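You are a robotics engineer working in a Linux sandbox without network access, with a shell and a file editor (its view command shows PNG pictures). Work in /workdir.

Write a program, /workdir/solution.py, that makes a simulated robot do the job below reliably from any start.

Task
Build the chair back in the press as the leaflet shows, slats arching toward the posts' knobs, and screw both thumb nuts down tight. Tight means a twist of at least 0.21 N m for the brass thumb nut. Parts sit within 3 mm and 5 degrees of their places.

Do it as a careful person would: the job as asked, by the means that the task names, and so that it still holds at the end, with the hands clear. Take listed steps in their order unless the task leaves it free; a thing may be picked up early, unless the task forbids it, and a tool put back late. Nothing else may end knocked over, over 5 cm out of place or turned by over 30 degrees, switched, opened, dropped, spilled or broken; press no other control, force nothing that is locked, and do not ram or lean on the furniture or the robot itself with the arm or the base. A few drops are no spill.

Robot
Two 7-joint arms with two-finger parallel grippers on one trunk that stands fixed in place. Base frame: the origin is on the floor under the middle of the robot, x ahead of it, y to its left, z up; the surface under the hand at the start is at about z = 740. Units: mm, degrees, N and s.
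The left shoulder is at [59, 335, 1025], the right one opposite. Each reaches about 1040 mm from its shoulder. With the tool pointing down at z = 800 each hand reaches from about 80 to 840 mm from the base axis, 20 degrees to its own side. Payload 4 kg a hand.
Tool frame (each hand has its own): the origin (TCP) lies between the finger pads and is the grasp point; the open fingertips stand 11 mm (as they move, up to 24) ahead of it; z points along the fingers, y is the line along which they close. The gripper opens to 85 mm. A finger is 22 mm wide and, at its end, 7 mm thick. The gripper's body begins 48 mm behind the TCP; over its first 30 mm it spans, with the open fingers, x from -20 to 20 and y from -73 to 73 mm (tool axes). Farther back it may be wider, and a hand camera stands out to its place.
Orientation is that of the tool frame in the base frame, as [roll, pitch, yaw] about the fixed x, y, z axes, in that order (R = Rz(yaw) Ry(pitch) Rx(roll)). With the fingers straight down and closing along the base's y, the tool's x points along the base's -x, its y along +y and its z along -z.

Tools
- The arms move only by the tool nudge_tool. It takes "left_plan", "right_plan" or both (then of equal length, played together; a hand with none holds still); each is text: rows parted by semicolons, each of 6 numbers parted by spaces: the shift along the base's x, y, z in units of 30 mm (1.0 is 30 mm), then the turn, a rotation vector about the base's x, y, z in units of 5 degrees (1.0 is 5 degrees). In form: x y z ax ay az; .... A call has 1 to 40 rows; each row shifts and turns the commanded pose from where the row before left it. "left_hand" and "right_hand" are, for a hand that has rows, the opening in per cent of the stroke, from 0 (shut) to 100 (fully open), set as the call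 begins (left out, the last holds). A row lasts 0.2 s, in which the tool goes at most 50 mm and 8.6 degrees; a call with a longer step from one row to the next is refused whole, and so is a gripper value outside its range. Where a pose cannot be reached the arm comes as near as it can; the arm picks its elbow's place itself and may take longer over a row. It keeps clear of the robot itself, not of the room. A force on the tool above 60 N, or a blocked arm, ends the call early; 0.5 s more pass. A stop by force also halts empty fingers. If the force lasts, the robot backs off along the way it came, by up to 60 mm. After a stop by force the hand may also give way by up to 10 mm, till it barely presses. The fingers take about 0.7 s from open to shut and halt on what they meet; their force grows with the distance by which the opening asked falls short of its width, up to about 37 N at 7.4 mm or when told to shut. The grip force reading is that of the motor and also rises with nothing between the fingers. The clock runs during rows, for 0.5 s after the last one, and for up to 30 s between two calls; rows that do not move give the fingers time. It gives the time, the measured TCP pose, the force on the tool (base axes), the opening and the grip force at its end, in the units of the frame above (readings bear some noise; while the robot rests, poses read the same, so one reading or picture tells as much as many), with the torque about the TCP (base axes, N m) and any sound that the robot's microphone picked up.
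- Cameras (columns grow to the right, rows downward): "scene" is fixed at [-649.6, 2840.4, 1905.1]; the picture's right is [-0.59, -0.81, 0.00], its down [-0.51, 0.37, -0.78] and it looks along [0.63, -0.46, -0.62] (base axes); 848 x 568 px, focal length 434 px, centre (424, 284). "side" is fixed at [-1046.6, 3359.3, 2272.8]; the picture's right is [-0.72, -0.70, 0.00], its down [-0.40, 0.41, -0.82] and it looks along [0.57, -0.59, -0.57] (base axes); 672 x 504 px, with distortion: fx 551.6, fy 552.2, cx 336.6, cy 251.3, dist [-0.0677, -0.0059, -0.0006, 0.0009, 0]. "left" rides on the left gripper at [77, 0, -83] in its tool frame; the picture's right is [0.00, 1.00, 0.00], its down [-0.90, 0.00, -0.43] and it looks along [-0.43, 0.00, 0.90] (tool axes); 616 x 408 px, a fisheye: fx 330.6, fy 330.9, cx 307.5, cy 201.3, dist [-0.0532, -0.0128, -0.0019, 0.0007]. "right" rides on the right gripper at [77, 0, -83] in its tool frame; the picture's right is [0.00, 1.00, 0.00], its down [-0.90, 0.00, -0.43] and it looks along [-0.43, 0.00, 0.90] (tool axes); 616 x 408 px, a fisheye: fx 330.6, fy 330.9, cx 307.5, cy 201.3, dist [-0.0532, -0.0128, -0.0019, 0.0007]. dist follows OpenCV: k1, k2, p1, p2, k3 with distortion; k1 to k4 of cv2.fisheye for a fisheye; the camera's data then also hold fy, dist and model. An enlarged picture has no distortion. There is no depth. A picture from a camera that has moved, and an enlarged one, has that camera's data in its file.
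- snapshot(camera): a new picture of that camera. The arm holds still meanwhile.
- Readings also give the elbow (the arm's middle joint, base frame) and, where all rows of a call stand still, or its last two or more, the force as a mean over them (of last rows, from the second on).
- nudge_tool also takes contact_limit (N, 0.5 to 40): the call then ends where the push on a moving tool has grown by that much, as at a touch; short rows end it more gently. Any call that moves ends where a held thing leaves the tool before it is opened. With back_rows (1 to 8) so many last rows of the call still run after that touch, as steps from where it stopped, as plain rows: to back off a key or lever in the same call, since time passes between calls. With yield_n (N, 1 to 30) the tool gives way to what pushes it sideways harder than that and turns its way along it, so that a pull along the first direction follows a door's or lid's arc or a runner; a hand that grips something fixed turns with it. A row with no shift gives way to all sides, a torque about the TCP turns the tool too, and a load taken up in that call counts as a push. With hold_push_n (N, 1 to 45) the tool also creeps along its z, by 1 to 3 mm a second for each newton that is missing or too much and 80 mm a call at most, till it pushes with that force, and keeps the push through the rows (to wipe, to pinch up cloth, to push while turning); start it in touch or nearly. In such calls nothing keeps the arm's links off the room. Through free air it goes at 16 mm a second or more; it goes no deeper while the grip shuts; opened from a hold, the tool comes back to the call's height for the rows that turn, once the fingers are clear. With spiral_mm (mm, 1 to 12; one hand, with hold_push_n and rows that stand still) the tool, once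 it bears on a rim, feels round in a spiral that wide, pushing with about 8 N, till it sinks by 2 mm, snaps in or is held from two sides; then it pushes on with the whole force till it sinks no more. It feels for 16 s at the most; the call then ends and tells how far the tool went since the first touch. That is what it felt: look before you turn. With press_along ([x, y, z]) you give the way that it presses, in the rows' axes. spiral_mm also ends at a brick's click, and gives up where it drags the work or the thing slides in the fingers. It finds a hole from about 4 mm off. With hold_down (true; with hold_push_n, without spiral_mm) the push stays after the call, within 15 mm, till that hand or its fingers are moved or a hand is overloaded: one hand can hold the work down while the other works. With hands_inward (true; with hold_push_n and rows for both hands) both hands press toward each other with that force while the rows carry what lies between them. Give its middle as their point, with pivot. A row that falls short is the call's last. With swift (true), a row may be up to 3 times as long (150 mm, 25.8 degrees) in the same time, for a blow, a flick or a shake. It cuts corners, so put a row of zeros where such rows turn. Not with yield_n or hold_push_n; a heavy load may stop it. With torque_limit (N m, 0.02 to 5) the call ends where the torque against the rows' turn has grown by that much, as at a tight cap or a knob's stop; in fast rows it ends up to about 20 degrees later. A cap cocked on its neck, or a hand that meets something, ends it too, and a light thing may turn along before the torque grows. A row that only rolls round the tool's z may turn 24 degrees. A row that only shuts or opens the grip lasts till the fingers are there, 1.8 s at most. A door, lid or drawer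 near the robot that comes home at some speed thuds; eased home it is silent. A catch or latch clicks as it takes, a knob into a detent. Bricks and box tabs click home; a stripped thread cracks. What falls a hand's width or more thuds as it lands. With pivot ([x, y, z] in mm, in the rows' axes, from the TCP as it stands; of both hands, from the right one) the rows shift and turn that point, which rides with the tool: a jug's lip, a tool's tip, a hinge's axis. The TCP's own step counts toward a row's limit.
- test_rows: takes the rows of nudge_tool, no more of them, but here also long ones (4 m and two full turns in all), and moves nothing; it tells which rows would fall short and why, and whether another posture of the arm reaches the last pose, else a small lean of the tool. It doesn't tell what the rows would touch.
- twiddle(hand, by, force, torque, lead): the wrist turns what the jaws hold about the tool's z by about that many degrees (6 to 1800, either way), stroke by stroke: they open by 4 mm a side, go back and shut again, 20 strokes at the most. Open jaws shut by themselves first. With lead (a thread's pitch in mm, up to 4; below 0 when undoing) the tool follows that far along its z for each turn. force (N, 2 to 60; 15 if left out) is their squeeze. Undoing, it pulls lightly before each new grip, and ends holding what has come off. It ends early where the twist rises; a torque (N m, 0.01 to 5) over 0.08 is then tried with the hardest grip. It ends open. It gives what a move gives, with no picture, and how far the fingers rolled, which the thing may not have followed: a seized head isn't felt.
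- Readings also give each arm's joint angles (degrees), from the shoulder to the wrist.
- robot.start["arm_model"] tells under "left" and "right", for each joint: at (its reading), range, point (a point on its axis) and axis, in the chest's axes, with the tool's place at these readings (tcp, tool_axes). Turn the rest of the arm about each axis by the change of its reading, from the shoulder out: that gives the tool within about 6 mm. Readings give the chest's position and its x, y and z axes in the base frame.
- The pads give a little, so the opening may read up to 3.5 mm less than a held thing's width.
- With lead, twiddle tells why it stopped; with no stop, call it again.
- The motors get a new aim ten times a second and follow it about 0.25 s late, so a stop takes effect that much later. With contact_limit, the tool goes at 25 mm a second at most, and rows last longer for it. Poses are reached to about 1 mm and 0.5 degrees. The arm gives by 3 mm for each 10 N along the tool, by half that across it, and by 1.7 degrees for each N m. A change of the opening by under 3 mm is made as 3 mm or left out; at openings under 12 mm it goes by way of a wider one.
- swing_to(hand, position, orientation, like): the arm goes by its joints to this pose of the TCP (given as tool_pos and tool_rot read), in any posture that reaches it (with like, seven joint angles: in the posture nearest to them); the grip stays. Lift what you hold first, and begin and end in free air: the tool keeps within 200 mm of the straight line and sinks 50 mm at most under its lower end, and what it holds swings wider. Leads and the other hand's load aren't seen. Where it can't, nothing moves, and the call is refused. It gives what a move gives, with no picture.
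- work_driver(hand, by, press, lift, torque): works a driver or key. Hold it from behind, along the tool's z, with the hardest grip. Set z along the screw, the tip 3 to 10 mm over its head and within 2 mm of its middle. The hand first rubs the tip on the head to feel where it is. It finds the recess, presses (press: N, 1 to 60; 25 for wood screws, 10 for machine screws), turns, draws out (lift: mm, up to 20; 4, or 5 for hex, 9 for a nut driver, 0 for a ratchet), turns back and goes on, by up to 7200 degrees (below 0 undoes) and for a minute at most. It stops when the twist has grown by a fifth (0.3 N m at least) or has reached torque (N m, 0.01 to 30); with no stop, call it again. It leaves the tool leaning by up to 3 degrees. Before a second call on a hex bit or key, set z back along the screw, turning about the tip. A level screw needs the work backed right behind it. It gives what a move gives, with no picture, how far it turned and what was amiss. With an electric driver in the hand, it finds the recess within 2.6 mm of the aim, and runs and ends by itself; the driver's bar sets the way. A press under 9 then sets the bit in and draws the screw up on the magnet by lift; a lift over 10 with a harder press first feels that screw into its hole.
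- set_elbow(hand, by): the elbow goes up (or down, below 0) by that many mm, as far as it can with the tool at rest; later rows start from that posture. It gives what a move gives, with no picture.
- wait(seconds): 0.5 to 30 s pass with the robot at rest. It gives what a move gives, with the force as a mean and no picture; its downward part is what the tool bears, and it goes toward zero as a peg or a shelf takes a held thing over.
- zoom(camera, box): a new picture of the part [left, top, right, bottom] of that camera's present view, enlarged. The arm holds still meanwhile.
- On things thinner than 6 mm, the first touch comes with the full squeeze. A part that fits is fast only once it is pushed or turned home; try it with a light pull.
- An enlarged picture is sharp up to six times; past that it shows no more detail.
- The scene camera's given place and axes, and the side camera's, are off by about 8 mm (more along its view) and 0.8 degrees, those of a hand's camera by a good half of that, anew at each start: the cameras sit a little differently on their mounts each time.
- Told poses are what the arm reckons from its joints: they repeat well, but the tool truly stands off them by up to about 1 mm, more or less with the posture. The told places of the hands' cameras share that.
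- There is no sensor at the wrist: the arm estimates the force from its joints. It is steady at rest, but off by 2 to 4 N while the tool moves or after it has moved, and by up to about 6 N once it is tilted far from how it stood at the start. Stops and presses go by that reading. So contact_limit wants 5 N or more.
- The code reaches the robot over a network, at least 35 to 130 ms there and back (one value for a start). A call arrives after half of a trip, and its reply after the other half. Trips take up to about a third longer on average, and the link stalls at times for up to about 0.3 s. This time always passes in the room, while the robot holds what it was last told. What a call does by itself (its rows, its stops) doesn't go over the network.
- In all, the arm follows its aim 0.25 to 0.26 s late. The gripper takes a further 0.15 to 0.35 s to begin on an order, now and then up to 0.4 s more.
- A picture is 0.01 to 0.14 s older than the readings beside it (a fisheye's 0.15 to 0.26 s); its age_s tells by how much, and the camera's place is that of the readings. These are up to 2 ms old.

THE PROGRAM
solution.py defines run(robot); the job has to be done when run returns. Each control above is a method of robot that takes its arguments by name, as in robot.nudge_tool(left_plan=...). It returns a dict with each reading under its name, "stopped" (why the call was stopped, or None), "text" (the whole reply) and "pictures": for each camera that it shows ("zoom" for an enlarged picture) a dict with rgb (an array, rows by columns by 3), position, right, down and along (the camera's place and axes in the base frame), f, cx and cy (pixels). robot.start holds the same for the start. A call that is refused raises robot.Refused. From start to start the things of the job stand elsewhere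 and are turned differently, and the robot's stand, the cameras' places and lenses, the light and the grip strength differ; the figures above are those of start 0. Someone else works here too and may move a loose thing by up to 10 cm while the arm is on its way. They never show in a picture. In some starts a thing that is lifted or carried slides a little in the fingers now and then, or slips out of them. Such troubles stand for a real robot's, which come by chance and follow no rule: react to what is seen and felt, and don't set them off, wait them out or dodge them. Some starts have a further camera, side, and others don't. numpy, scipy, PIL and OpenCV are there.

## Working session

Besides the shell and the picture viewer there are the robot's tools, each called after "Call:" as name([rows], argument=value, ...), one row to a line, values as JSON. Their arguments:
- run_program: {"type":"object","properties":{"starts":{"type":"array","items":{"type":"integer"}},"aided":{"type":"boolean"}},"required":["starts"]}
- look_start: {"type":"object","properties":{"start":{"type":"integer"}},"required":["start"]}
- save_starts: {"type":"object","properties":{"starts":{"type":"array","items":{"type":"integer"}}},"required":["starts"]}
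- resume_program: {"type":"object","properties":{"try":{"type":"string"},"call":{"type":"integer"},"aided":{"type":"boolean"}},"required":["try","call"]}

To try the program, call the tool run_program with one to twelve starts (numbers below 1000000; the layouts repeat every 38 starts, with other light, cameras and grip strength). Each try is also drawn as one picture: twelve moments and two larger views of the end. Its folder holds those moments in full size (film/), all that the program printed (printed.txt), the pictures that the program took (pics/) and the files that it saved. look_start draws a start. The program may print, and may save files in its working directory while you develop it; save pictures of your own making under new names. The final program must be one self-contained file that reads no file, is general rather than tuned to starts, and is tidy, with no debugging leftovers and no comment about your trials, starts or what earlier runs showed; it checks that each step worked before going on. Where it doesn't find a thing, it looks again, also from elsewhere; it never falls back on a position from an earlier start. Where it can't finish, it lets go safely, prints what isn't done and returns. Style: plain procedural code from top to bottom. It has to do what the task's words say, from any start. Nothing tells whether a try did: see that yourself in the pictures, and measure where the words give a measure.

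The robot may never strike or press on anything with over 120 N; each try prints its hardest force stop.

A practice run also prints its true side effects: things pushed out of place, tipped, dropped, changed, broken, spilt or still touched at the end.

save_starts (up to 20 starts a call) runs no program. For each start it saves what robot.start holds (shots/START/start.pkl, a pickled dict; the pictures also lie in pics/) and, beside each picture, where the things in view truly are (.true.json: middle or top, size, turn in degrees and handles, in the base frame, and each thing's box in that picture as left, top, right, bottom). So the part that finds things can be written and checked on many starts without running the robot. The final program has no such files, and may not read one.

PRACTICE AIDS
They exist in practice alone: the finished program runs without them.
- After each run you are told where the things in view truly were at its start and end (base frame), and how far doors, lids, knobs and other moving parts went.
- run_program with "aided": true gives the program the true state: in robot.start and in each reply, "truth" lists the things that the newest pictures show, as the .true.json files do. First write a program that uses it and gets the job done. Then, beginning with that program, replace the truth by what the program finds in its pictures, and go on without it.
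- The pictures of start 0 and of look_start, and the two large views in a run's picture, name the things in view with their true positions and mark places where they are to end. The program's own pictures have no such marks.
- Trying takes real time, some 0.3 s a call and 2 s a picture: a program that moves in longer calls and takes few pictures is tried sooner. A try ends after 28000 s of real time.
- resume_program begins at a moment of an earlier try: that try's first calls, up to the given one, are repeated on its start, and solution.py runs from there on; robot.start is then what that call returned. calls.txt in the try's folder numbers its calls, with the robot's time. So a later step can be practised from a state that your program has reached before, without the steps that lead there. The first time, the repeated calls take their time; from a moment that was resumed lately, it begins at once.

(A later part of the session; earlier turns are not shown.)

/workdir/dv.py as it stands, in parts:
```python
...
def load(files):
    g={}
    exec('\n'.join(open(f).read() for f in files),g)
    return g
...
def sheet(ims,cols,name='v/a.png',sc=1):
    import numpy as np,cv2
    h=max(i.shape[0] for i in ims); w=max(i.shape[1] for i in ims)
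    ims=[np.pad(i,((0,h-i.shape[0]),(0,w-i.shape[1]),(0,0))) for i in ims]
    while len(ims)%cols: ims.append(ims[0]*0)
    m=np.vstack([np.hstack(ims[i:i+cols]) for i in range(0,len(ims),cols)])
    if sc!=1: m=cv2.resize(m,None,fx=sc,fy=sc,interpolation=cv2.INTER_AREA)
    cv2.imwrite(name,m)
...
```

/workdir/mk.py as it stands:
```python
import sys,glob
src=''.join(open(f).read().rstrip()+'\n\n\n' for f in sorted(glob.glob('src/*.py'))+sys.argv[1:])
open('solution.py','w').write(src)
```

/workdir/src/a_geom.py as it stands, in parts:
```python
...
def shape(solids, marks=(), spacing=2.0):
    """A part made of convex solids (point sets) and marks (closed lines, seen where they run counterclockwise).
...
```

Call:
run_program(starts=[162,163,164,165,166,167,168,169,170,171,172,173], aided=false)

```text
start 162: the program ran to its end; ended at 1250 s after 774 calls; force stops 0; side effects: none; picture: runs/060_start162/film.png
truly, at the start (base frame, mm): ash chair post middle [390.0, 56.0, 754.0], turned 91.0 degrees; ash chair post middle [486.0, 24.0, 754.0], turned -90.0 degrees; short oak rung middle [415.0, 392.0, 818.0], turned -73.0 degrees; short oak rung middle [468.0, 408.0, 818.0], turned -73.0 degrees; short oak rung middle [521.0, 424.0, 818.0], turned -73.0 degrees; arched cherry slat middle [436.0, 323.0, 818.0], turned -73.0 degrees; arched cherry slat middle [489.0, 339.0, 818.0], turned -73.0 degrees; arched cherry slat middle [541.0, 355.0, 818.0], turned -73.0 degrees; walnut saddle block middle [402.0, -233.0, 752.0], turned -53.0 degrees; walnut saddle block middle [442.0, -307.0, 752.0], turned 34.0 degrees; press bar middle [564.0, -21.0, 750.0], turned -96.0 degrees; steel washer middle [558.0, -326.0, 756.0], turned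 -81.0 degrees; steel washer middle [569.0, -395.0, 756.0], turned -81.0 degrees; brass thumb nut middle [682.0, -307.0, 747.0], turned -85.0 degrees; brass thumb nut middle [476.0, -380.0, 747.0], turned 108.0 degrees
truly, at the end (base frame, mm): ash chair post middle [653.0, 2.0, 782.0], turned -90.0 degrees; ash chair post middle [653.0, 2.0, 920.0], turned -90.0 degrees; short oak rung middle [653.0, 169.0, 851.0], turned -90.0 degrees; short oak rung middle [653.0, 109.0, 851.0], turned -90.0 degrees; short oak rung middle [653.0, 49.0, 851.0], turned -120.0 degrees; arched cherry slat middle [653.0, -142.0, 850.0], turned -90.0 degrees; arched cherry slat middle [653.0, -22.0, 851.0], turned -90.0 degrees; arched cherry slat middle [653.0, -82.0, 851.0], turned -90.0 degrees; walnut saddle block middle [652.0, 139.0, 934.0], turned -90.0 degrees; walnut saddle block middle [653.0, -106.0, 933.0], turned 90.0 degrees; press bar middle [654.0, 10.0, 955.0], turned -90.0 degrees; steel washer middle [654.0, 249.0, 967.0], turned -95.0 degrees; steel washer middle [654.0, -231.0, 966.0], turned -45.0 degrees; brass thumb nut middle [653.0, -230.0, 975.0], turned 65.0 degrees; brass thumb nut middle [653.0, 250.0, 976.0], turned 178.0 degrees
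The chair back is in the press and both thumb nuts are tight.

start 163: the program ran to its end; ended at 1456 s after 881 calls; force stops 0; side effects: none; picture: runs/060_start163/film.png
truly, at the start (base frame, mm): ash chair post middle [530.0, 37.0, 754.0], turned -89.0 degrees; ash chair post middle [611.0, 39.0, 754.0], turned -90.0 degrees; short oak rung middle [568.0, 411.0, 818.0], turned -84.0 degrees; short oak rung middle [622.0, 417.0, 818.0], turned -84.0 degrees; short oak rung middle [677.0, 423.0, 818.0], turned -84.0 degrees; arched cherry slat middle [575.0, 339.0, 818.0], turned -84.0 degrees; arched cherry slat middle [630.0, 345.0, 818.0], turned -84.0 degrees; arched cherry slat middle [685.0, 351.0, 818.0], turned -84.0 degrees; walnut saddle block middle [531.0, -281.0, 752.0], turned -147.0 degrees; walnut saddle block middle [538.0, -389.0, 752.0], turned 56.0 degrees; press bar middle [672.0, -22.0, 750.0], turned -89.0 degrees; steel washer middle [708.0, -332.0, 756.0], turned -78.0 degrees; steel washer middle [722.0, -400.0, 756.0], turned -78.0 degrees; brass thumb nut middle [611.0, -256.0, 747.0], turned 91.0 degrees; brass thumb nut middle [464.0, -88.0, 747.0], turned 77.0 degrees
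truly, at the end (base frame, mm): ash chair post middle [753.0, 3.0, 782.0], turned -90.0 degrees; ash chair post middle [753.0, 3.0, 920.0], turned -90.0 degrees; short oak rung middle [753.0, 170.0, 851.0], turned -136.0 degrees; short oak rung middle [753.0, 110.0, 851.0], turned -135.0 degrees; short oak rung middle [753.0, 50.0, 851.0], turned -135.0 degrees; arched cherry slat middle [753.0, -21.0, 851.0], turned -90.0 degrees; arched cherry slat middle [753.0, -81.0, 851.0], turned -90.0 degrees; arched cherry slat middle [753.0, -141.0, 850.0], turned -90.0 degrees; walnut saddle block middle [753.0, 138.0, 934.0], turned -90.0 degrees; walnut saddle block middle [754.0, -104.0, 933.0], turned 90.0 degrees; press bar middle [754.0, 9.0, 955.0], turned -90.0 degrees; steel washer middle [754.0, 250.0, 967.0], turned -98.0 degrees; steel washer middle [754.0, -230.0, 966.0], turned -55.0 degrees; brass thumb nut middle [753.0, -230.0, 975.0], turned -53.0 degrees; brass thumb nut middle [753.0, 250.0, 976.0], turned -96.0 degrees
Setback with 13 of 15 parts in place: the nut slipped out of the fingers.
The chair back is in the press and both thumb nuts are tight.

start 164: the program ran to its end; ended at 1427 s after 863 calls; force stops 0; side effects: none; picture: runs/060_start164/film.png
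truly, at the start (base frame, mm): ash chair post middle [399.0, -7.0, 754.0], turned 97.0 degrees; ash chair post middle [486.0, -4.0, 754.0], turned -91.0 degrees; short oak rung middle [502.0, 395.0, 818.0], turned -83.0 degrees; short oak rung middle [557.0, 402.0, 818.0], turned -83.0 degrees; short oak rung middle [611.0, 409.0, 818.0], turned -83.0 degrees; arched cherry slat middle [511.0, 324.0, 818.0], turned -83.0 degrees; arched cherry slat middle [566.0, 331.0, 818.0], turned -83.0 degrees; arched cherry slat middle [621.0, 338.0, 818.0], turned -83.0 degrees; walnut saddle block middle [479.0, -268.0, 752.0], turned -25.0 degrees; walnut saddle block middle [450.0, -369.0, 752.0], turned 75.0 degrees; press bar middle [573.0, -8.0, 750.0], turned -95.0 degrees; steel washer middle [616.0, -354.0, 756.0], turned -81.0 degrees; steel washer middle [626.0, -423.0, 756.0], turned -81.0 degrees; brass thumb nut middle [704.0, -402.0, 747.0], turned 91.0 degrees; brass thumb nut middle [539.0, -414.0, 747.0], turned 160.0 degrees
truly, at the end (base frame, mm): ash chair post middle [653.0, -47.0, 782.0], turned -90.0 degrees; ash chair post middle [653.0, -47.0, 920.0], turned -90.0 degrees; short oak rung middle [653.0, 120.0, 851.0], turned -135.0 degrees; short oak rung middle [653.0, 60.0, 851.0], turned -150.0 degrees; short oak rung middle [653.0, 0.0, 851.0], turned -120.0 degrees; arched cherry slat middle [653.0, -71.0, 851.0], turned -90.0 degrees; arched cherry slat middle [653.0, -131.0, 850.0], turned -90.0 degrees; arched cherry slat middle [653.0, -191.0, 850.0], turned -90.0 degrees; walnut saddle block middle [653.0, 90.0, 934.0], turned 90.0 degrees; walnut saddle block middle [653.0, -155.0, 933.0], turned -91.0 degrees; press bar middle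 [654.0, -40.0, 955.0], turned -90.0 degrees; steel washer middle [654.0, 200.0, 967.0], turned -22.0 degrees; brass thumb nut middle [653.0, 200.0, 976.0], turned 148.0 degrees; brass thumb nut middle [653.0, -280.0, 975.0], turned -83.0 degrees
Setback with 13 of 15 parts in place: stopped (right hand): the held thing left the tool; the commanded pose is now the measured one.
Setback with 13 of 15 parts in place: the nut is not where it was.
The chair back is in the press and both thumb nuts are tight.

start 165: the program ran to its end; ended at 1189 s after 725 calls; force stops 0; side effects: none; picture: runs/060_start165/film.png
truly, at the start (base frame, mm): ash chair post middle [353.0, -40.0, 754.0], turned 83.0 degrees; ash chair post middle [432.0, -39.0, 754.0], turned -90.0 degrees; short oak rung middle [519.0, 355.0, 818.0], turned -73.0 degrees; short oak rung middle [572.0, 371.0, 818.0], turned -73.0 degrees; short oak rung middle [624.0, 387.0, 818.0], turned -73.0 degrees; arched cherry slat middle [540.0, 286.0, 818.0], turned -73.0 degrees; arched cherry slat middle [593.0, 302.0, 818.0], turned -73.0 degrees; arched cherry slat middle [646.0, 318.0, 818.0], turned -73.0 degrees; walnut saddle block middle [375.0, -372.0, 752.0], turned -166.0 degrees; walnut saddle block middle [475.0, -390.0, 752.0], turned -133.0 degrees; press bar middle [511.0, -22.0, 750.0], turned 84.0 degrees; steel washer middle [558.0, -375.0, 756.0], turned -90.0 degrees; steel washer middle [558.0, -445.0, 756.0], turned -90.0 degrees; brass thumb nut middle [377.0, -438.0, 747.0], turned -151.0 degrees; brass thumb nut middle [628.0, -411.0, 747.0], turned 66.0 degrees
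truly, at the end (base frame, mm): ash chair post middle [603.0, -47.0, 782.0], turned -90.0 degrees; ash chair post middle [603.0, -47.0, 920.0], turned -90.0 degrees; short oak rung middle [603.0, 120.0, 851.0], turned -120.0 degrees; short oak rung middle [603.0, 60.0, 851.0], turned -136.0 degrees; short oak rung middle [603.0, 0.0, 851.0], turned -135.0 degrees; arched cherry slat middle [603.0, -71.0, 851.0], turned -90.0 degrees; arched cherry slat middle [603.0, -131.0, 850.0], turned -90.0 degrees; arched cherry slat middle [603.0, -191.0, 850.0], turned -90.0 degrees; walnut saddle block middle [603.0, 89.0, 934.0], turned -90.0 degrees; walnut saddle block middle [603.0, -154.0, 933.0], turned -90.0 degrees; press bar middle [604.0, -40.0, 955.0], turned 90.0 degrees; steel washer middle [604.0, 200.0, 967.0], turned -16.0 degrees; steel washer middle [604.0, -280.0, 966.0], turned -81.0 degrees; brass thumb nut middle [603.0, 200.0, 976.0], turned 134.0 degrees; brass thumb nut middle [603.0, -280.0, 975.0], turned -154.0 degrees
The chair back is in the press and both thumb nuts are tight.

start 166: the program ran to its end; ended at 1315 s after 812 calls; force stops 0; side effects: none; picture: runs/060_start166/film.png
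truly, at the start (base frame, mm): ash chair post middle [463.0, 65.0, 754.0], turned -84.0 degrees; ash chair post middle [533.0, -20.0, 754.0], turned -91.0 degrees; short oak rung middle [453.0, 425.0, 818.0], turned -89.0 degrees; short oak rung middle [508.0, 426.0, 818.0], turned -89.0 degrees; short oak rung middle [563.0, 428.0, 818.0], turned -89.0 degrees; arched cherry slat middle [454.0, 353.0, 818.0], turned -89.0 degrees; arched cherry slat middle [509.0, 354.0, 818.0], turned -89.0 degrees; arched cherry slat middle [564.0, 356.0, 818.0], turned -89.0 degrees; walnut saddle block middle [530.0, -277.0, 752.0], turned -170.0 degrees; walnut saddle block middle [632.0, -413.0, 752.0], turned 71.0 degrees; press bar middle [611.0, 0.0, 750.0], turned -95.0 degrees; steel washer middle [726.0, -335.0, 756.0], turned -97.0 degrees; steel washer middle [718.0, -405.0, 756.0], turned -97.0 degrees; brass thumb nut middle [474.0, -257.0, 747.0], turned 79.0 degrees; brass thumb nut middle [444.0, -355.0, 747.0], turned -71.0 degrees; parts block middle [509.0, 393.0, 751.0], turned -89.0 degrees
truly, at the end (base frame, mm): ash chair post middle [703.0, 2.0, 782.0], turned -90.0 degrees; ash chair post middle [703.0, 2.0, 919.0], turned -90.0 degrees; short oak rung middle [703.0, 169.0, 851.0], turned -135.0 degrees; short oak rung middle [703.0, 109.0, 851.0], turned -135.0 degrees; short oak rung middle [703.0, 49.0, 851.0], turned -120.0 degrees; arched cherry slat middle [703.0, -82.0, 850.0], turned -90.0 degrees; arched cherry slat middle [703.0, -22.0, 851.0], turned -90.0 degrees; arched cherry slat middle [703.0, -142.0, 850.0], turned -90.0 degrees; walnut saddle block middle [703.0, 139.0, 934.0], turned -90.0 degrees; walnut saddle block middle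 [703.0, -105.0, 933.0], turned 90.0 degrees; press bar middle [704.0, 10.0, 955.0], turned -90.0 degrees; steel washer middle [704.0, 249.0, 967.0], turned -21.0 degrees; steel washer middle [703.0, -231.0, 966.0], turned -82.0 degrees; brass thumb nut middle [703.0, 250.0, 976.0], turned -143.0 degrees; brass thumb nut middle [703.0, -230.0, 975.0], turned 96.0 degrees
The chair back is in the press and both thumb nuts are tight.

start 167: the program ran to its end; ended at 1457 s after 872 calls; force stops 0; side effects: none; picture: runs/060_start167/film.png
truly, at the start (base frame, mm): ash chair post middle [504.0, -17.0, 754.0], turned 89.0 degrees; ash chair post middle [571.0, -143.0, 754.0], turned -96.0 degrees; short oak rung middle [544.0, 398.0, 818.0], turned -111.0 degrees; short oak rung middle [595.0, 378.0, 818.0], turned -111.0 degrees; short oak rung middle [647.0, 358.0, 818.0], turned -111.0 degrees; arched cherry slat middle [518.0, 331.0, 818.0], turned -111.0 degrees; arched cherry slat middle [569.0, 311.0, 818.0], turned -111.0 degrees; arched cherry slat middle [621.0, 291.0, 818.0], turned -111.0 degrees; walnut saddle block middle [553.0, -462.0, 752.0], turned -57.0 degrees; walnut saddle block middle [476.0, -441.0, 752.0], turned -114.0 degrees; press bar middle [642.0, -41.0, 750.0], turned -90.0 degrees; steel washer middle [707.0, -346.0, 756.0], turned -100.0 degrees; steel washer middle [695.0, -415.0, 756.0], turned -100.0 degrees; brass thumb nut middle [800.0, -324.0, 747.0], turned 142.0 degrees; brass thumb nut middle [585.0, -398.0, 747.0], turned 97.0 degrees; parts block middle [584.0, 347.0, 751.0], turned -111.0 degrees
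truly, at the end (base frame, mm): ash chair post middle [753.0, -47.0, 782.0], turned -90.0 degrees; ash chair post middle [753.0, -47.0, 920.0], turned -90.0 degrees; short oak rung middle [753.0, 120.0, 851.0], turned -165.0 degrees; short oak rung middle [753.0, 60.0, 851.0], turned -165.0 degrees; short oak rung middle [753.0, 0.0, 851.0], turned -120.0 degrees; arched cherry slat middle [753.0, -71.0, 851.0], turned -90.0 degrees; arched cherry slat middle [753.0, -131.0, 850.0], turned -90.0 degrees; arched cherry slat middle [753.0, -191.0, 850.0], turned -90.0 degrees; walnut saddle block middle [753.0, 90.0, 934.0], turned 90.0 degrees; walnut saddle block middle [754.0, -156.0, 933.0], turned -90.0 degrees; press bar middle [754.0, -39.0, 955.0], turned -90.0 degrees; steel washer middle [754.0, 200.0, 967.0], turned -8.0 degrees; steel washer middle [754.0, -280.0, 966.0], turned -61.0 degrees; brass thumb nut middle [753.0, -280.0, 975.0], turned -139.0 degrees; brass thumb nut middle [753.0, 200.0, 976.0], turned -94.0 degrees
The chair back is in the press and both thumb nuts are tight.

start 168: the program ran to its end; ended at 1183 s after 722 calls; force stops 0; side effects: none; picture: runs/060_start168/film.png
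truly, at the start (base frame, mm): ash chair post middle [344.0, -65.0, 754.0], turned -95.0 degrees; ash chair post middle [422.0, -12.0, 754.0], turned -91.0 degrees; short oak rung middle [465.0, 371.0, 818.0], turned -99.0 degrees; short oak rung middle [519.0, 363.0, 818.0], turned -99.0 degrees; short oak rung middle [573.0, 354.0, 818.0], turned -99.0 degrees; arched cherry slat middle [453.0, 300.0, 818.0], turned -99.0 degrees; arched cherry slat middle [508.0, 292.0, 818.0], turned -99.0 degrees; arched cherry slat middle [562.0, 283.0, 818.0], turned -99.0 degrees; walnut saddle block middle [447.0, -367.0, 752.0], turned 13.0 degrees; walnut saddle block middle [515.0, -376.0, 752.0], turned 116.0 degrees; press bar middle [485.0, -20.0, 750.0], turned -89.0 degrees; steel washer middle [630.0, -370.0, 756.0], turned -113.0 degrees; steel washer middle [602.0, -434.0, 756.0], turned -113.0 degrees; brass thumb nut middle [317.0, -358.0, 747.0], turned 31.0 degrees; brass thumb nut middle [380.0, -419.0, 747.0], turned 142.0 degrees; parts block middle [514.0, 330.0, 751.0], turned -99.0 degrees
truly, at the end (base frame, mm): ash chair post middle [603.0, -47.0, 782.0], turned -90.0 degrees; ash chair post middle [603.0, -47.0, 920.0], turned -90.0 degrees; short oak rung middle [603.0, 120.0, 851.0], turned -150.0 degrees; short oak rung middle [603.0, 60.0, 851.0], turned -150.0 degrees; short oak rung middle [603.0, 0.0, 851.0], turned -135.0 degrees; arched cherry slat middle [603.0, -71.0, 851.0], turned -90.0 degrees; arched cherry slat middle [603.0, -131.0, 850.0], turned -90.0 degrees; arched cherry slat middle [604.0, -191.0, 850.0], turned -90.0 degrees; walnut saddle block middle [604.0, -154.0, 933.0], turned 90.0 degrees; walnut saddle block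 middle [603.0, 90.0, 934.0], turned -90.0 degrees; press bar middle [604.0, -40.0, 955.0], turned -90.0 degrees; steel washer middle [604.0, 200.0, 967.0], turned -30.0 degrees; brass thumb nut middle [603.0, -280.0, 975.0], turned -80.0 degrees; brass thumb nut middle [603.0, 200.0, 976.0], turned 48.0 degrees
The chair back is in the press and both thumb nuts are tight.

start 169: the program ran to its end; ended at 1253 s after 750 calls; force stops 0; side effects: none; picture: runs/060_start169/film.png
truly, at the start (base frame, mm): ash chair post middle [354.0, -54.0, 754.0], turned -83.0 degrees; ash chair post middle [429.0, -67.0, 754.0], turned -91.0 degrees; short oak rung middle [357.0, 374.0, 818.0], turned -82.0 degrees; short oak rung middle [411.0, 381.0, 818.0], turned -82.0 degrees; short oak rung middle [466.0, 388.0, 818.0], turned -82.0 degrees; arched cherry slat middle [366.0, 302.0, 818.0], turned -82.0 degrees; arched cherry slat middle [421.0, 310.0, 818.0], turned -82.0 degrees; arched cherry slat middle [475.0, 317.0, 818.0], turned -82.0 degrees; walnut saddle block middle [545.0, -116.0, 752.0], turned -8.0 degrees; walnut saddle block middle [425.0, -416.0, 752.0], turned 22.0 degrees; press bar middle [489.0, -70.0, 750.0], turned -89.0 degrees; steel washer middle [558.0, -375.0, 756.0], turned -90.0 degrees; steel washer middle [558.0, -445.0, 756.0], turned -90.0 degrees; brass thumb nut middle [493.0, -462.0, 747.0], turned 160.0 degrees; brass thumb nut middle [633.0, -328.0, 747.0], turned -134.0 degrees
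truly, at the end (base frame, mm): ash chair post middle [603.0, -47.0, 782.0], turned -90.0 degrees; ash chair post middle [604.0, -47.0, 919.0], turned -90.0 degrees; short oak rung middle [603.0, 120.0, 851.0], turned -165.0 degrees; short oak rung middle [603.0, 60.0, 851.0], turned -165.0 degrees; short oak rung middle [603.0, 0.0, 851.0], turned -120.0 degrees; arched cherry slat middle [604.0, -71.0, 851.0], turned -90.0 degrees; arched cherry slat middle [604.0, -132.0, 850.0], turned -90.0 degrees; arched cherry slat middle [604.0, -192.0, 850.0], turned -90.0 degrees; walnut saddle block middle [604.0, -154.0, 933.0], turned -90.0 degrees; walnut saddle block middle [603.0, 89.0, 934.0], turned -90.0 degrees; press bar middle [604.0, -40.0, 955.0], turned -90.0 degrees; steel washer middle [604.0, 200.0, 967.0], turned -6.0 degrees; steel washer middle [604.0, -280.0, 966.0], turned -67.0 degrees; brass thumb nut middle [603.0, 200.0, 976.0], turned -30.0 degrees; brass thumb nut middle [603.0, -280.0, 975.0], turned 89.0 degrees
Setback with 14 of 15 parts in place: stopped (right hand): the held thing left the tool; the commanded pose is now the measured one.
The chair back is in the press and both thumb nuts are tight.

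start 170: the program ran to its end; ended at 1320 s after 844 calls; force stops 0; side effects: none; picture: runs/060_start170/film.png
truly, at the start (base frame, mm): ash chair post middle [503.0, -14.0, 754.0], turned -88.0 degrees; ash chair post middle [565.0, -34.0, 754.0], turned -93.0 degrees; short oak rung middle [577.0, 299.0, 818.0], turned -95.0 degrees; short oak rung middle [632.0, 294.0, 818.0], turned -95.0 degrees; short oak rung middle [687.0, 289.0, 818.0], turned -95.0 degrees; arched cherry slat middle [571.0, 227.0, 818.0], turned -95.0 degrees; arched cherry slat middle [626.0, 222.0, 818.0], turned -95.0 degrees; arched cherry slat middle [681.0, 217.0, 818.0], turned -95.0 degrees; walnut saddle block middle [525.0, -363.0, 752.0], turned -89.0 degrees; walnut saddle block middle [573.0, -504.0, 752.0], turned -79.0 degrees; press bar middle [657.0, -117.0, 750.0], turned -97.0 degrees; steel washer middle [708.0, -440.0, 756.0], turned -92.0 degrees; steel washer middle [706.0, -510.0, 756.0], turned -92.0 degrees; brass thumb nut middle [625.0, -425.0, 747.0], turned -151.0 degrees; brass thumb nut middle [637.0, -494.0, 747.0], turned -90.0 degrees; parts block middle [629.0, 261.0, 751.0], turned -95.0 degrees
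truly, at the end (base frame, mm): ash chair post middle [753.0, -97.0, 782.0], turned -90.0 degrees; ash chair post middle [754.0, -97.0, 920.0], turned -90.0 degrees; short oak rung middle [753.0, 70.0, 851.0], turned -135.0 degrees; short oak rung middle [753.0, 10.0, 851.0], turned -120.0 degrees; short oak rung middle [753.0, -50.0, 851.0], turned -105.0 degrees; arched cherry slat middle [754.0, -241.0, 850.0], turned -90.0 degrees; arched cherry slat middle [754.0, -181.0, 851.0], turned -90.0 degrees; arched cherry slat middle [754.0, -121.0, 851.0], turned -90.0 degrees; walnut saddle block middle [753.0, 40.0, 934.0], turned 90.0 degrees; walnut saddle block middle [754.0, -205.0, 933.0], turned 90.0 degrees; press bar middle [753.0, -90.0, 955.0], turned -90.0 degrees; steel washer middle [754.0, -330.0, 966.0], turned -67.0 degrees; steel washer middle [754.0, 150.0, 967.0], turned -25.0 degrees; brass thumb nut middle [753.0, -330.0, 975.0], turned 59.0 degrees; brass thumb nut middle [753.0, 150.0, 976.0], turned 70.0 degrees
The chair back is in the press and both thumb nuts are tight.

start 171: the program ran to its end; ended at 1253 s after 714 calls; force stops 0; side effects: none; picture: runs/060_start171/film.png
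truly, at the start (base frame, mm): ash chair post middle [342.0, 73.0, 754.0], turned -85.0 degrees; ash chair post middle [428.0, 3.0, 754.0], turned -90.0 degrees; short oak rung middle [506.0, 456.0, 818.0], turned -124.0 degrees; short oak rung middle [551.0, 425.0, 818.0], turned -124.0 degrees; short oak rung middle [597.0, 394.0, 818.0], turned -124.0 degrees; arched cherry slat middle [465.0, 397.0, 818.0], turned -124.0 degrees; arched cherry slat middle [511.0, 366.0, 818.0], turned -124.0 degrees; arched cherry slat middle [556.0, 335.0, 818.0], turned -124.0 degrees; walnut saddle block middle [352.0, -220.0, 752.0], turned 97.0 degrees; walnut saddle block middle [468.0, -416.0, 752.0], turned -101.0 degrees; press bar middle [481.0, -60.0, 750.0], turned -90.0 degrees; steel washer middle [602.0, -331.0, 756.0], turned -72.0 degrees; steel washer middle [624.0, -398.0, 756.0], turned -72.0 degrees; brass thumb nut middle [454.0, -360.0, 747.0], turned 87.0 degrees; brass thumb nut middle [402.0, -375.0, 747.0], turned -168.0 degrees; parts block middle [533.0, 398.0, 751.0], turned -124.0 degrees
truly, at the end (base frame, mm): ash chair post middle [603.0, 3.0, 782.0], turned -90.0 degrees; ash chair post middle [604.0, 3.0, 920.0], turned -90.0 degrees; short oak rung middle [603.0, 169.0, 851.0], turned -180.0 degrees; short oak rung middle [603.0, 109.0, 851.0], turned 180.0 degrees; short oak rung middle [603.0, 50.0, 851.0], turned -165.0 degrees; arched cherry slat middle [603.0, -21.0, 851.0], turned -90.0 degrees; arched cherry slat middle [604.0, -141.0, 850.0], turned -90.0 degrees; arched cherry slat middle [604.0, -81.0, 850.0], turned -90.0 degrees; walnut saddle block middle [603.0, 139.0, 934.0], turned 90.0 degrees; walnut saddle block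 middle [604.0, -105.0, 933.0], turned 90.0 degrees; press bar middle [603.0, 11.0, 955.0], turned -90.0 degrees; steel washer middle [604.0, 249.0, 967.0], turned -159.0 degrees; steel washer middle [604.0, -230.0, 966.0], turned -52.0 degrees; brass thumb nut middle [603.0, 250.0, 976.0], turned 173.0 degrees; brass thumb nut middle [603.0, -230.0, 975.0], turned -46.0 degrees
The chair back is in the press and both thumb nuts are tight.

start 172: the program ran to its end; ended at 1337 s after 852 calls; force stops 0; side effects: none; picture: runs/060_start172/film.png
truly, at the start (base frame, mm): ash chair post middle [493.0, 83.0, 754.0], turned -89.0 degrees; ash chair post middle [575.0, 72.0, 754.0], turned -94.0 degrees; short oak rung middle [585.0, 433.0, 818.0], turned -108.0 degrees; short oak rung middle [638.0, 416.0, 818.0], turned -108.0 degrees; short oak rung middle [690.0, 400.0, 818.0], turned -108.0 degrees; arched cherry slat middle [563.0, 365.0, 818.0], turned -108.0 degrees; arched cherry slat middle [616.0, 348.0, 818.0], turned -108.0 degrees; arched cherry slat middle [668.0, 331.0, 818.0], turned -108.0 degrees; walnut saddle block middle [784.0, -387.0, 752.0], turned 15.0 degrees; walnut saddle block middle [624.0, -379.0, 752.0], turned -66.0 degrees; press bar middle [643.0, -32.0, 750.0], turned -89.0 degrees; steel washer middle [710.0, -313.0, 756.0], turned -86.0 degrees; steel washer middle [715.0, -382.0, 756.0], turned -86.0 degrees; brass thumb nut middle [538.0, -282.0, 747.0], turned 70.0 degrees; brass thumb nut middle [554.0, -367.0, 747.0], turned -17.0 degrees
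truly, at the end (base frame, mm): ash chair post middle [753.0, 3.0, 782.0], turned -90.0 degrees; ash chair post middle [753.0, 3.0, 920.0], turned -90.0 degrees; short oak rung middle [753.0, 170.0, 851.0], turned -150.0 degrees; short oak rung middle [753.0, 110.0, 851.0], turned -150.0 degrees; short oak rung middle [753.0, 50.0, 851.0], turned -136.0 degrees; arched cherry slat middle [753.0, -21.0, 851.0], turned -90.0 degrees; arched cherry slat middle [753.0, -81.0, 851.0], turned -90.0 degrees; arched cherry slat middle [753.0, -141.0, 850.0], turned -90.0 degrees; walnut saddle block middle [753.0, -106.0, 933.0], turned 90.0 degrees; walnut saddle block middle [753.0, 139.0, 934.0], turned 90.0 degrees; press bar middle [754.0, 9.0, 955.0], turned -90.0 degrees; steel washer middle [754.0, 250.0, 967.0], turned -98.0 degrees; steel washer middle [754.0, -230.0, 966.0], turned -52.0 degrees; brass thumb nut middle [753.0, 250.0, 976.0], turned -136.0 degrees; brass thumb nut middle [753.0, -230.0, 975.0], turned -171.0 degrees
The chair back is in the press and both thumb nuts are tight.

start 173: the program ran to its end; ended at 1321 s after 799 calls; force stops 0; side effects: none; picture: runs/060_start173/film.png
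truly, at the start (base frame, mm): ash chair post middle [449.0, 257.0, 754.0], turned 83.0 degrees; ash chair post middle [530.0, -8.0, 754.0], turned -89.0 degrees; short oak rung middle [654.0, 440.0, 818.0], turned -122.0 degrees; short oak rung middle [701.0, 411.0, 818.0], turned -122.0 degrees; short oak rung middle [747.0, 382.0, 818.0], turned -122.0 degrees; arched cherry slat middle [616.0, 379.0, 818.0], turned -122.0 degrees; arched cherry slat middle [663.0, 350.0, 818.0], turned -122.0 degrees; arched cherry slat middle [709.0, 321.0, 818.0], turned -122.0 degrees; walnut saddle block middle [776.0, -261.0, 752.0], turned 29.0 degrees; walnut saddle block middle [514.0, -389.0, 752.0], turned 1.0 degrees; press bar middle [605.0, -23.0, 750.0], turned -96.0 degrees; steel washer middle [658.0, -325.0, 756.0], turned -90.0 degrees; steel washer middle [658.0, -395.0, 756.0], turned -90.0 degrees; brass thumb nut middle [588.0, -396.0, 747.0], turned -1.0 degrees; brass thumb nut middle [503.0, -314.0, 747.0], turned 58.0 degrees
truly, at the end (base frame, mm): ash chair post middle [703.0, 2.0, 782.0], turned -90.0 degrees; ash chair post middle [703.0, 2.0, 920.0], turned -90.0 degrees; short oak rung middle [703.0, 169.0, 851.0], turned -165.0 degrees; short oak rung middle [703.0, 109.0, 851.0], turned -150.0 degrees; short oak rung middle [703.0, 50.0, 851.0], turned -150.0 degrees; arched cherry slat middle [703.0, -22.0, 851.0], turned -90.0 degrees; arched cherry slat middle [703.0, -82.0, 850.0], turned -90.0 degrees; arched cherry slat middle [703.0, -142.0, 850.0], turned -90.0 degrees; walnut saddle block middle [703.0, -106.0, 933.0], turned 90.0 degrees; walnut saddle block middle [703.0, 139.0, 934.0], turned 90.0 degrees; press bar middle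 [704.0, 10.0, 955.0], turned -90.0 degrees; steel washer middle [704.0, 249.0, 967.0], turned -112.0 degrees; brass thumb nut middle [703.0, -230.0, 975.0], turned -152.0 degrees; brass thumb nut middle [703.0, 250.0, 976.0], turned -149.0 degrees
The chair back is in the press and both thumb nuts are tight.
```

```bash
cd /workdir; ls runs/060_start164 runs/060_start164/film; cat sm.sh; cat src/j_screw.py
```

```text
runs/060_start164:
calls.txt
film
film.png
pics
printed.txt
solution.py

runs/060_start164/film:
00_0s.png
01_38s.png
02_86s.png
03_138s.png
04_231s.png
05_320s.png
06_500s.png
07_695s.png
08_861s.png
09_1013s.png
10_1248s.png
11_1427s.png
#!/bin/bash
# sm.sh RUN [starts] : notable events
r=$(printf %03d $1); shift
for d in $(if [ $# -gt 0 ]; then for s in "$@"; do echo runs/${r}_start$s; done; else ls -d runs/${r}_*; fi); do echo "--- $d"
grep -E '^  !! build|^ (roll_over|goes_in False|plan_stopover|plan_drag|hunt|free_hand)|SWING OFF|REFUSED|=== end|Error|^ audit .*XX' $d/log.txt | sed 's/ \[[0-9.]*s\]$//' | cut -c1-${W:-130} | uniq -c | sed 's/^ *1 //' | head -${N:-25}; done
# ---------------------------------------------------------------- screwing a nut down

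PITCH, NUT_START, NUT_SEAT = 1.25, 243.4, 236.3      # the thread, and a nut's height before and after
NUT_GRIP, NUT_OPEN = 31.0, 42.0
TURNING = {}      # name -> how a nut is turned, and how far it has sunk


def stroke_poses(point, pitch, headings):
    hold = shift(x=5 * np.sin(np.radians(pitch)), z=5 - fingertip(NUT_GRIP))
    return [aim(point + 1.5 * UP, heading, pitch) @ hold for heading in headings]


def stroke_path(point, pitch, first, sweep):
    poses = stroke_poses(point, pitch, np.arange(first, first - sweep - 1, -15))
    return [poses[0] @ shift(z=-BACK_OFF)] + poses


def plan_strokes(name):
    """The hand, its lean, its first heading and the sweep by which a nut is best turned."""
    point, blocks, options = THINGS[name][:3, 3], blocks_but(name), []
    for hand, *stroke in itertools.product(HANDS, (0, 15, 30, 45), range(-180, 180, 30), (180, 120, 90, 60)):
        poses = np.array(stroke_path(point, *stroke))
        reach = stretch(hand, poses)
        if 262 < reach.min() and reach.max() < 729:
            awkward = max(0, reach.max() - 660) / 25 + facing(hand, poses).mean() + max(0, -SIDE[hand] * point[1]) / 100
            options.append((360 / stroke[2] + stroke[0] / 30 + awkward, hand, stroke))
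    best = (np.inf,)
    for rough, hand, stroke in sorted(options):
        if rough + 1.5 > best[0]:
            break
        best = min(best, (rough + best_track(hand, stroke_path(point, *stroke), NUT_OPEN, blocks)[0], hand, stroke))
    if not np.isfinite(best[0]):
        raise Trouble("found no way to turn a nut")
    return {"hand": best[1], "stroke": best[2], "sunk": 0.0}


def measure_nut(name, plan):
    """Note where the nut is, and how far it has sunk since it was first seen from this pose of the hand."""
    hand = plan["hand"]
    ways = np.vstack([across_view(planned_shot(hand), THINGS[name][:3, 3], 3), WAYS[5] * 15, WAYS[2] * 5])
    pose, sure, _ = fit(PARTS["nut"], THINGS[name], close_up(hand, name, THINGS[name]), ways, things_but(name))
    if sure < SURE - 0.12:
        if plan["sunk"] < 0.5:
            FALLEN.add(BUILT.pop(name).kind)
            forget(name)
        raise Trouble("a nut is not seen on its rod")
    THINGS[name] = pose
    plan["sunk"] = plan.setdefault("top", pose[2, 3]) - pose[2, 3]


def slips(hand, poses):
    """Turn on in small steps; tells whether the nut stood against a hard twist while the jaws rode over a corner."""
    widths, twists = [], []
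    for pose in poses:
        move(hand, [pose])
        widths.append(opening(hand))
        twists.append(NOW[hand + "_ft_torque"][2])
    rise, fall = (widths - np.minimum.accumulate(widths)).max(), (np.maximum.accumulate(widths) - widths).max()
    return min(rise, fall) >= 0.35 and np.ptp(twists) >= 0.25


def stroke(name, plan, feel):
    """One stroke with the jaws shut and back with them open; with `feel`, tells whether the nut is tight."""
    hand, (pitch, first, sweep), point = plan["hand"], plan["stroke"], THINGS[name][:3, 3]
    sinking = PITCH * sweep / 360
    forth = stroke_poses(point - sinking * UP, pitch, np.linspace(first, first - sweep, int(sweep / 8.5) + 2))
    grip(hand, 0)
    if not -4 < opening(hand) - NUT_GRIP < 2.5:
        grip(hand, NUT_OPEN)
        raise Trouble("could not get hold of a nut")
    tight = False
    if feel:
        move(hand, stroke_poses(point, pitch, np.linspace(first, first - sweep + 48, int(sweep / 8.5) + 2))[1:])
        tight = slips(hand, stroke_poses(point, pitch, np.linspace(first - sweep + 42, first - sweep, 8)))
    else:
        move(hand, forth[1:], rest=1)
    grip(hand, NUT_OPEN)
    move(hand, forth[-2::-1], rest=1)
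    THINGS[name] = shift(z=-sinking * (not tight)) @ THINGS[name]
    return tight


def approach_nut(name, plan):
    hand = plan["hand"]
    path = stroke_path(THINGS[name][:3, 3], *plan["stroke"])
    go(hand, path, NUT_OPEN, name)
    grip(hand, NUT_OPEN)
    if move(hand, [path[1]], 25, rest=1, contact_limit=10):
        raise Trouble("the fingers met something at a nut")


def screw(name, tighten):
    """Turn a nut down to just above its seat, or on until it is tight."""
    plan = TURNING.get(name) or TURNING.setdefault(name, plan_strokes(name))
    hand, (_, _, sweep), depth = plan["hand"], plan["stroke"], NUT_START - NUT_SEAT
    if plan["sunk"] > depth - 1.5 and not tighten:
        return
    approach_nut(name, plan)
    try:
        for _ in range(16):
            measure_nut(name, plan)
            strokes = int((depth - 0.5 - plan["sunk"]) / PITCH * 360 / sweep)
            if strokes < 1 and not tighten:
                return
            for _ in range(int(np.clip(strokes, 1, 720 // sweep))):
                path = stroke_path(THINGS[name][:3, 3], *plan["stroke"])
                if not can_follow(hand, path[1:], NUT_OPEN, blocks_but(name)):
                    move(hand, [AIM[hand] @ shift(z=-BACK_OFF)], 100)
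                    approach_nut(name, plan)
                if stroke(name, plan, strokes < 1):
                    return
        raise Trouble("a nut did not come down tight")
    finally:
        grip(hand, NUT_OPEN)
        move(hand, [AIM[hand] @ shift(z=-BACK_OFF)], 100)
```

View /workdir/runs/060_start164/film.png

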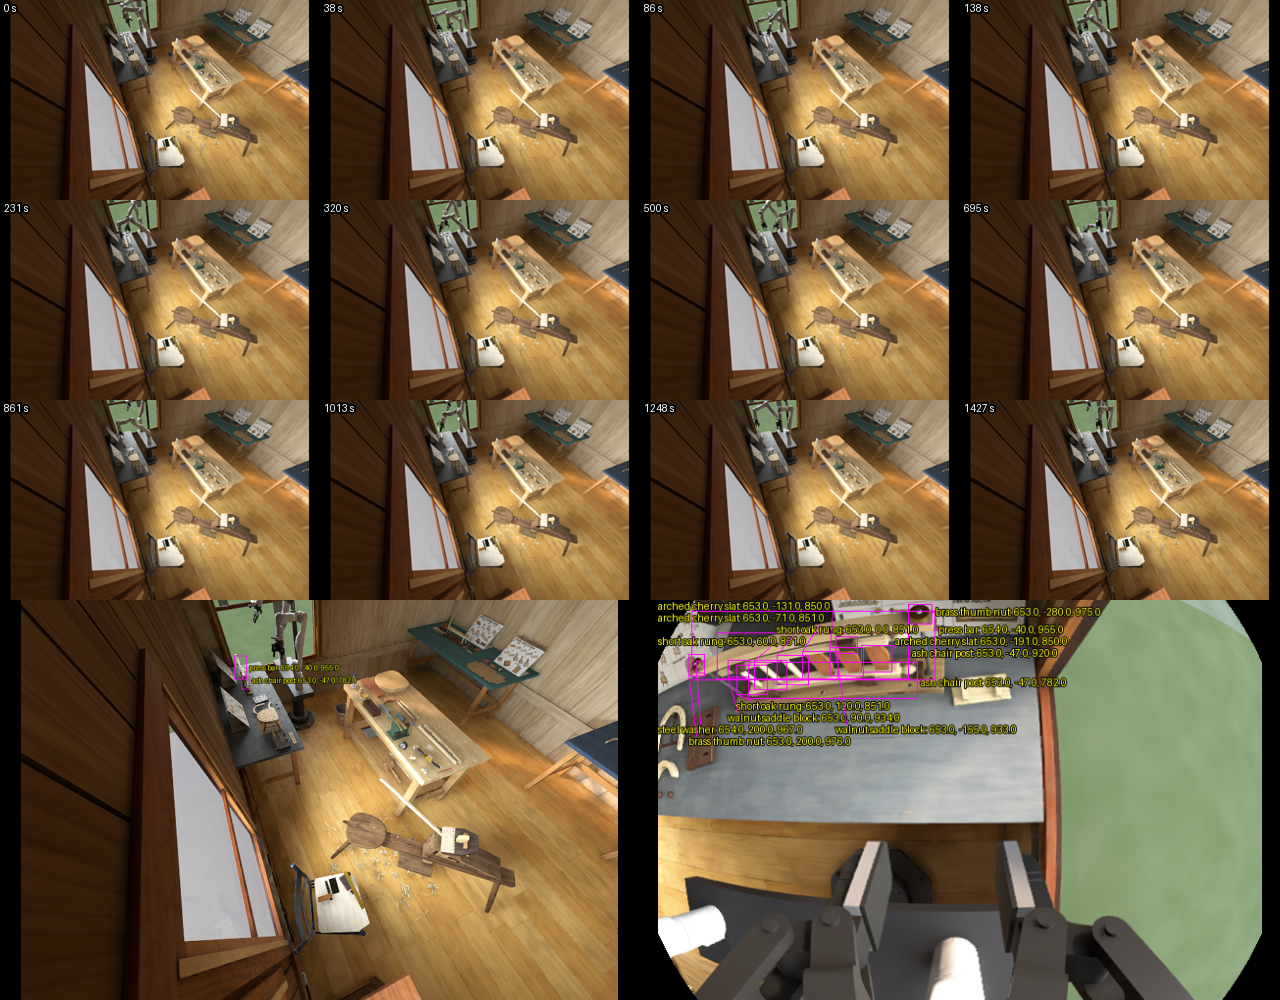

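```bash
cd /workdir && python3 - <<'EOF'
import glob,cv2,numpy as np,json
from dv import sheet
ims=[]
for s in range(162,174):
    fs=sorted(glob.glob('runs/060_start%d/pics/*_zoom.png'%s),key=lambda f:int(f.split('/')[-1].split('_')[0]))[-14:]
    f=min(fs,key=lambda f:json.load(open(f[:-3]+'json'))['f'])
    im=cv2.imread(f); im=cv2.resize(im,(400,int(400*im.shape[0]/im.shape[1])),interpolation=cv2.INTER_AREA)
    cv2.putText(im,str(s),(5,22),0,.7,(0,255,255),2); ims.append(im)
sheet(ims,4)
EOF
```

```text
(no output)
```

View /workdir/v/a.png

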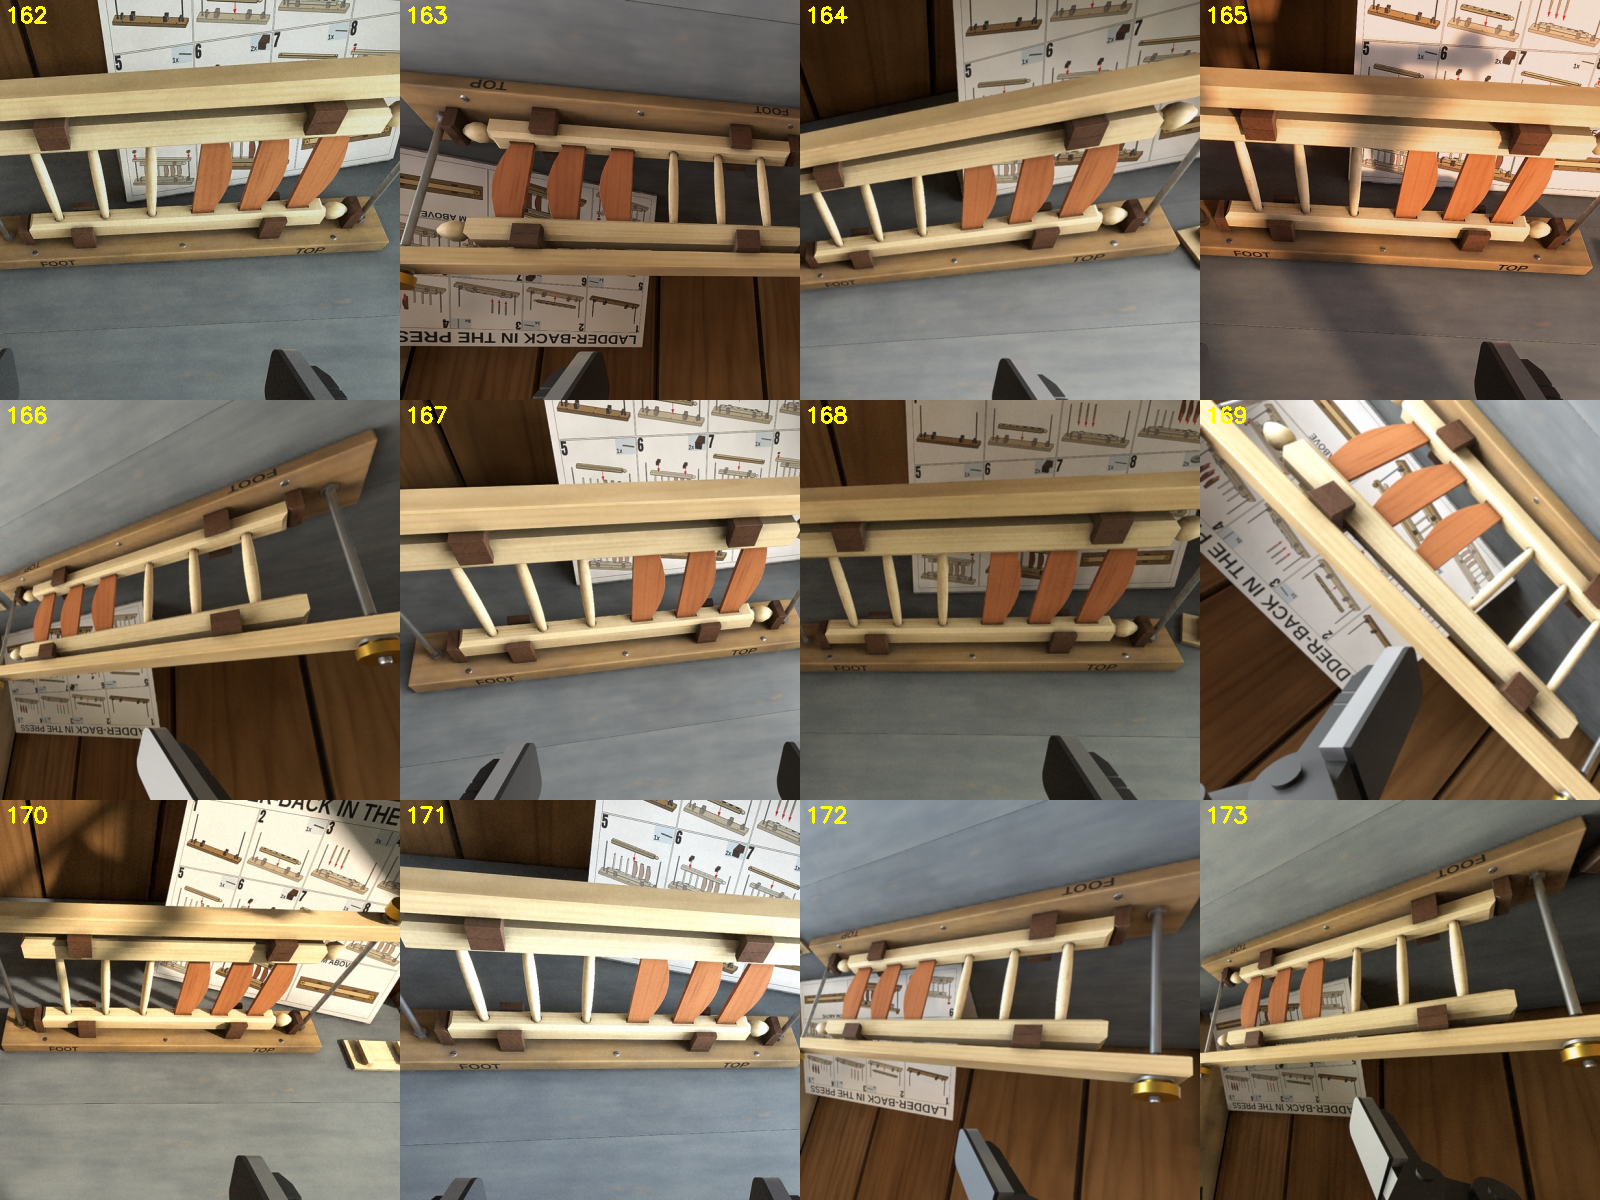

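```bash
cd /workdir && cmp solution.py final_v2.txt && python3 mk.py x1.py
```

```text
(no output)
```

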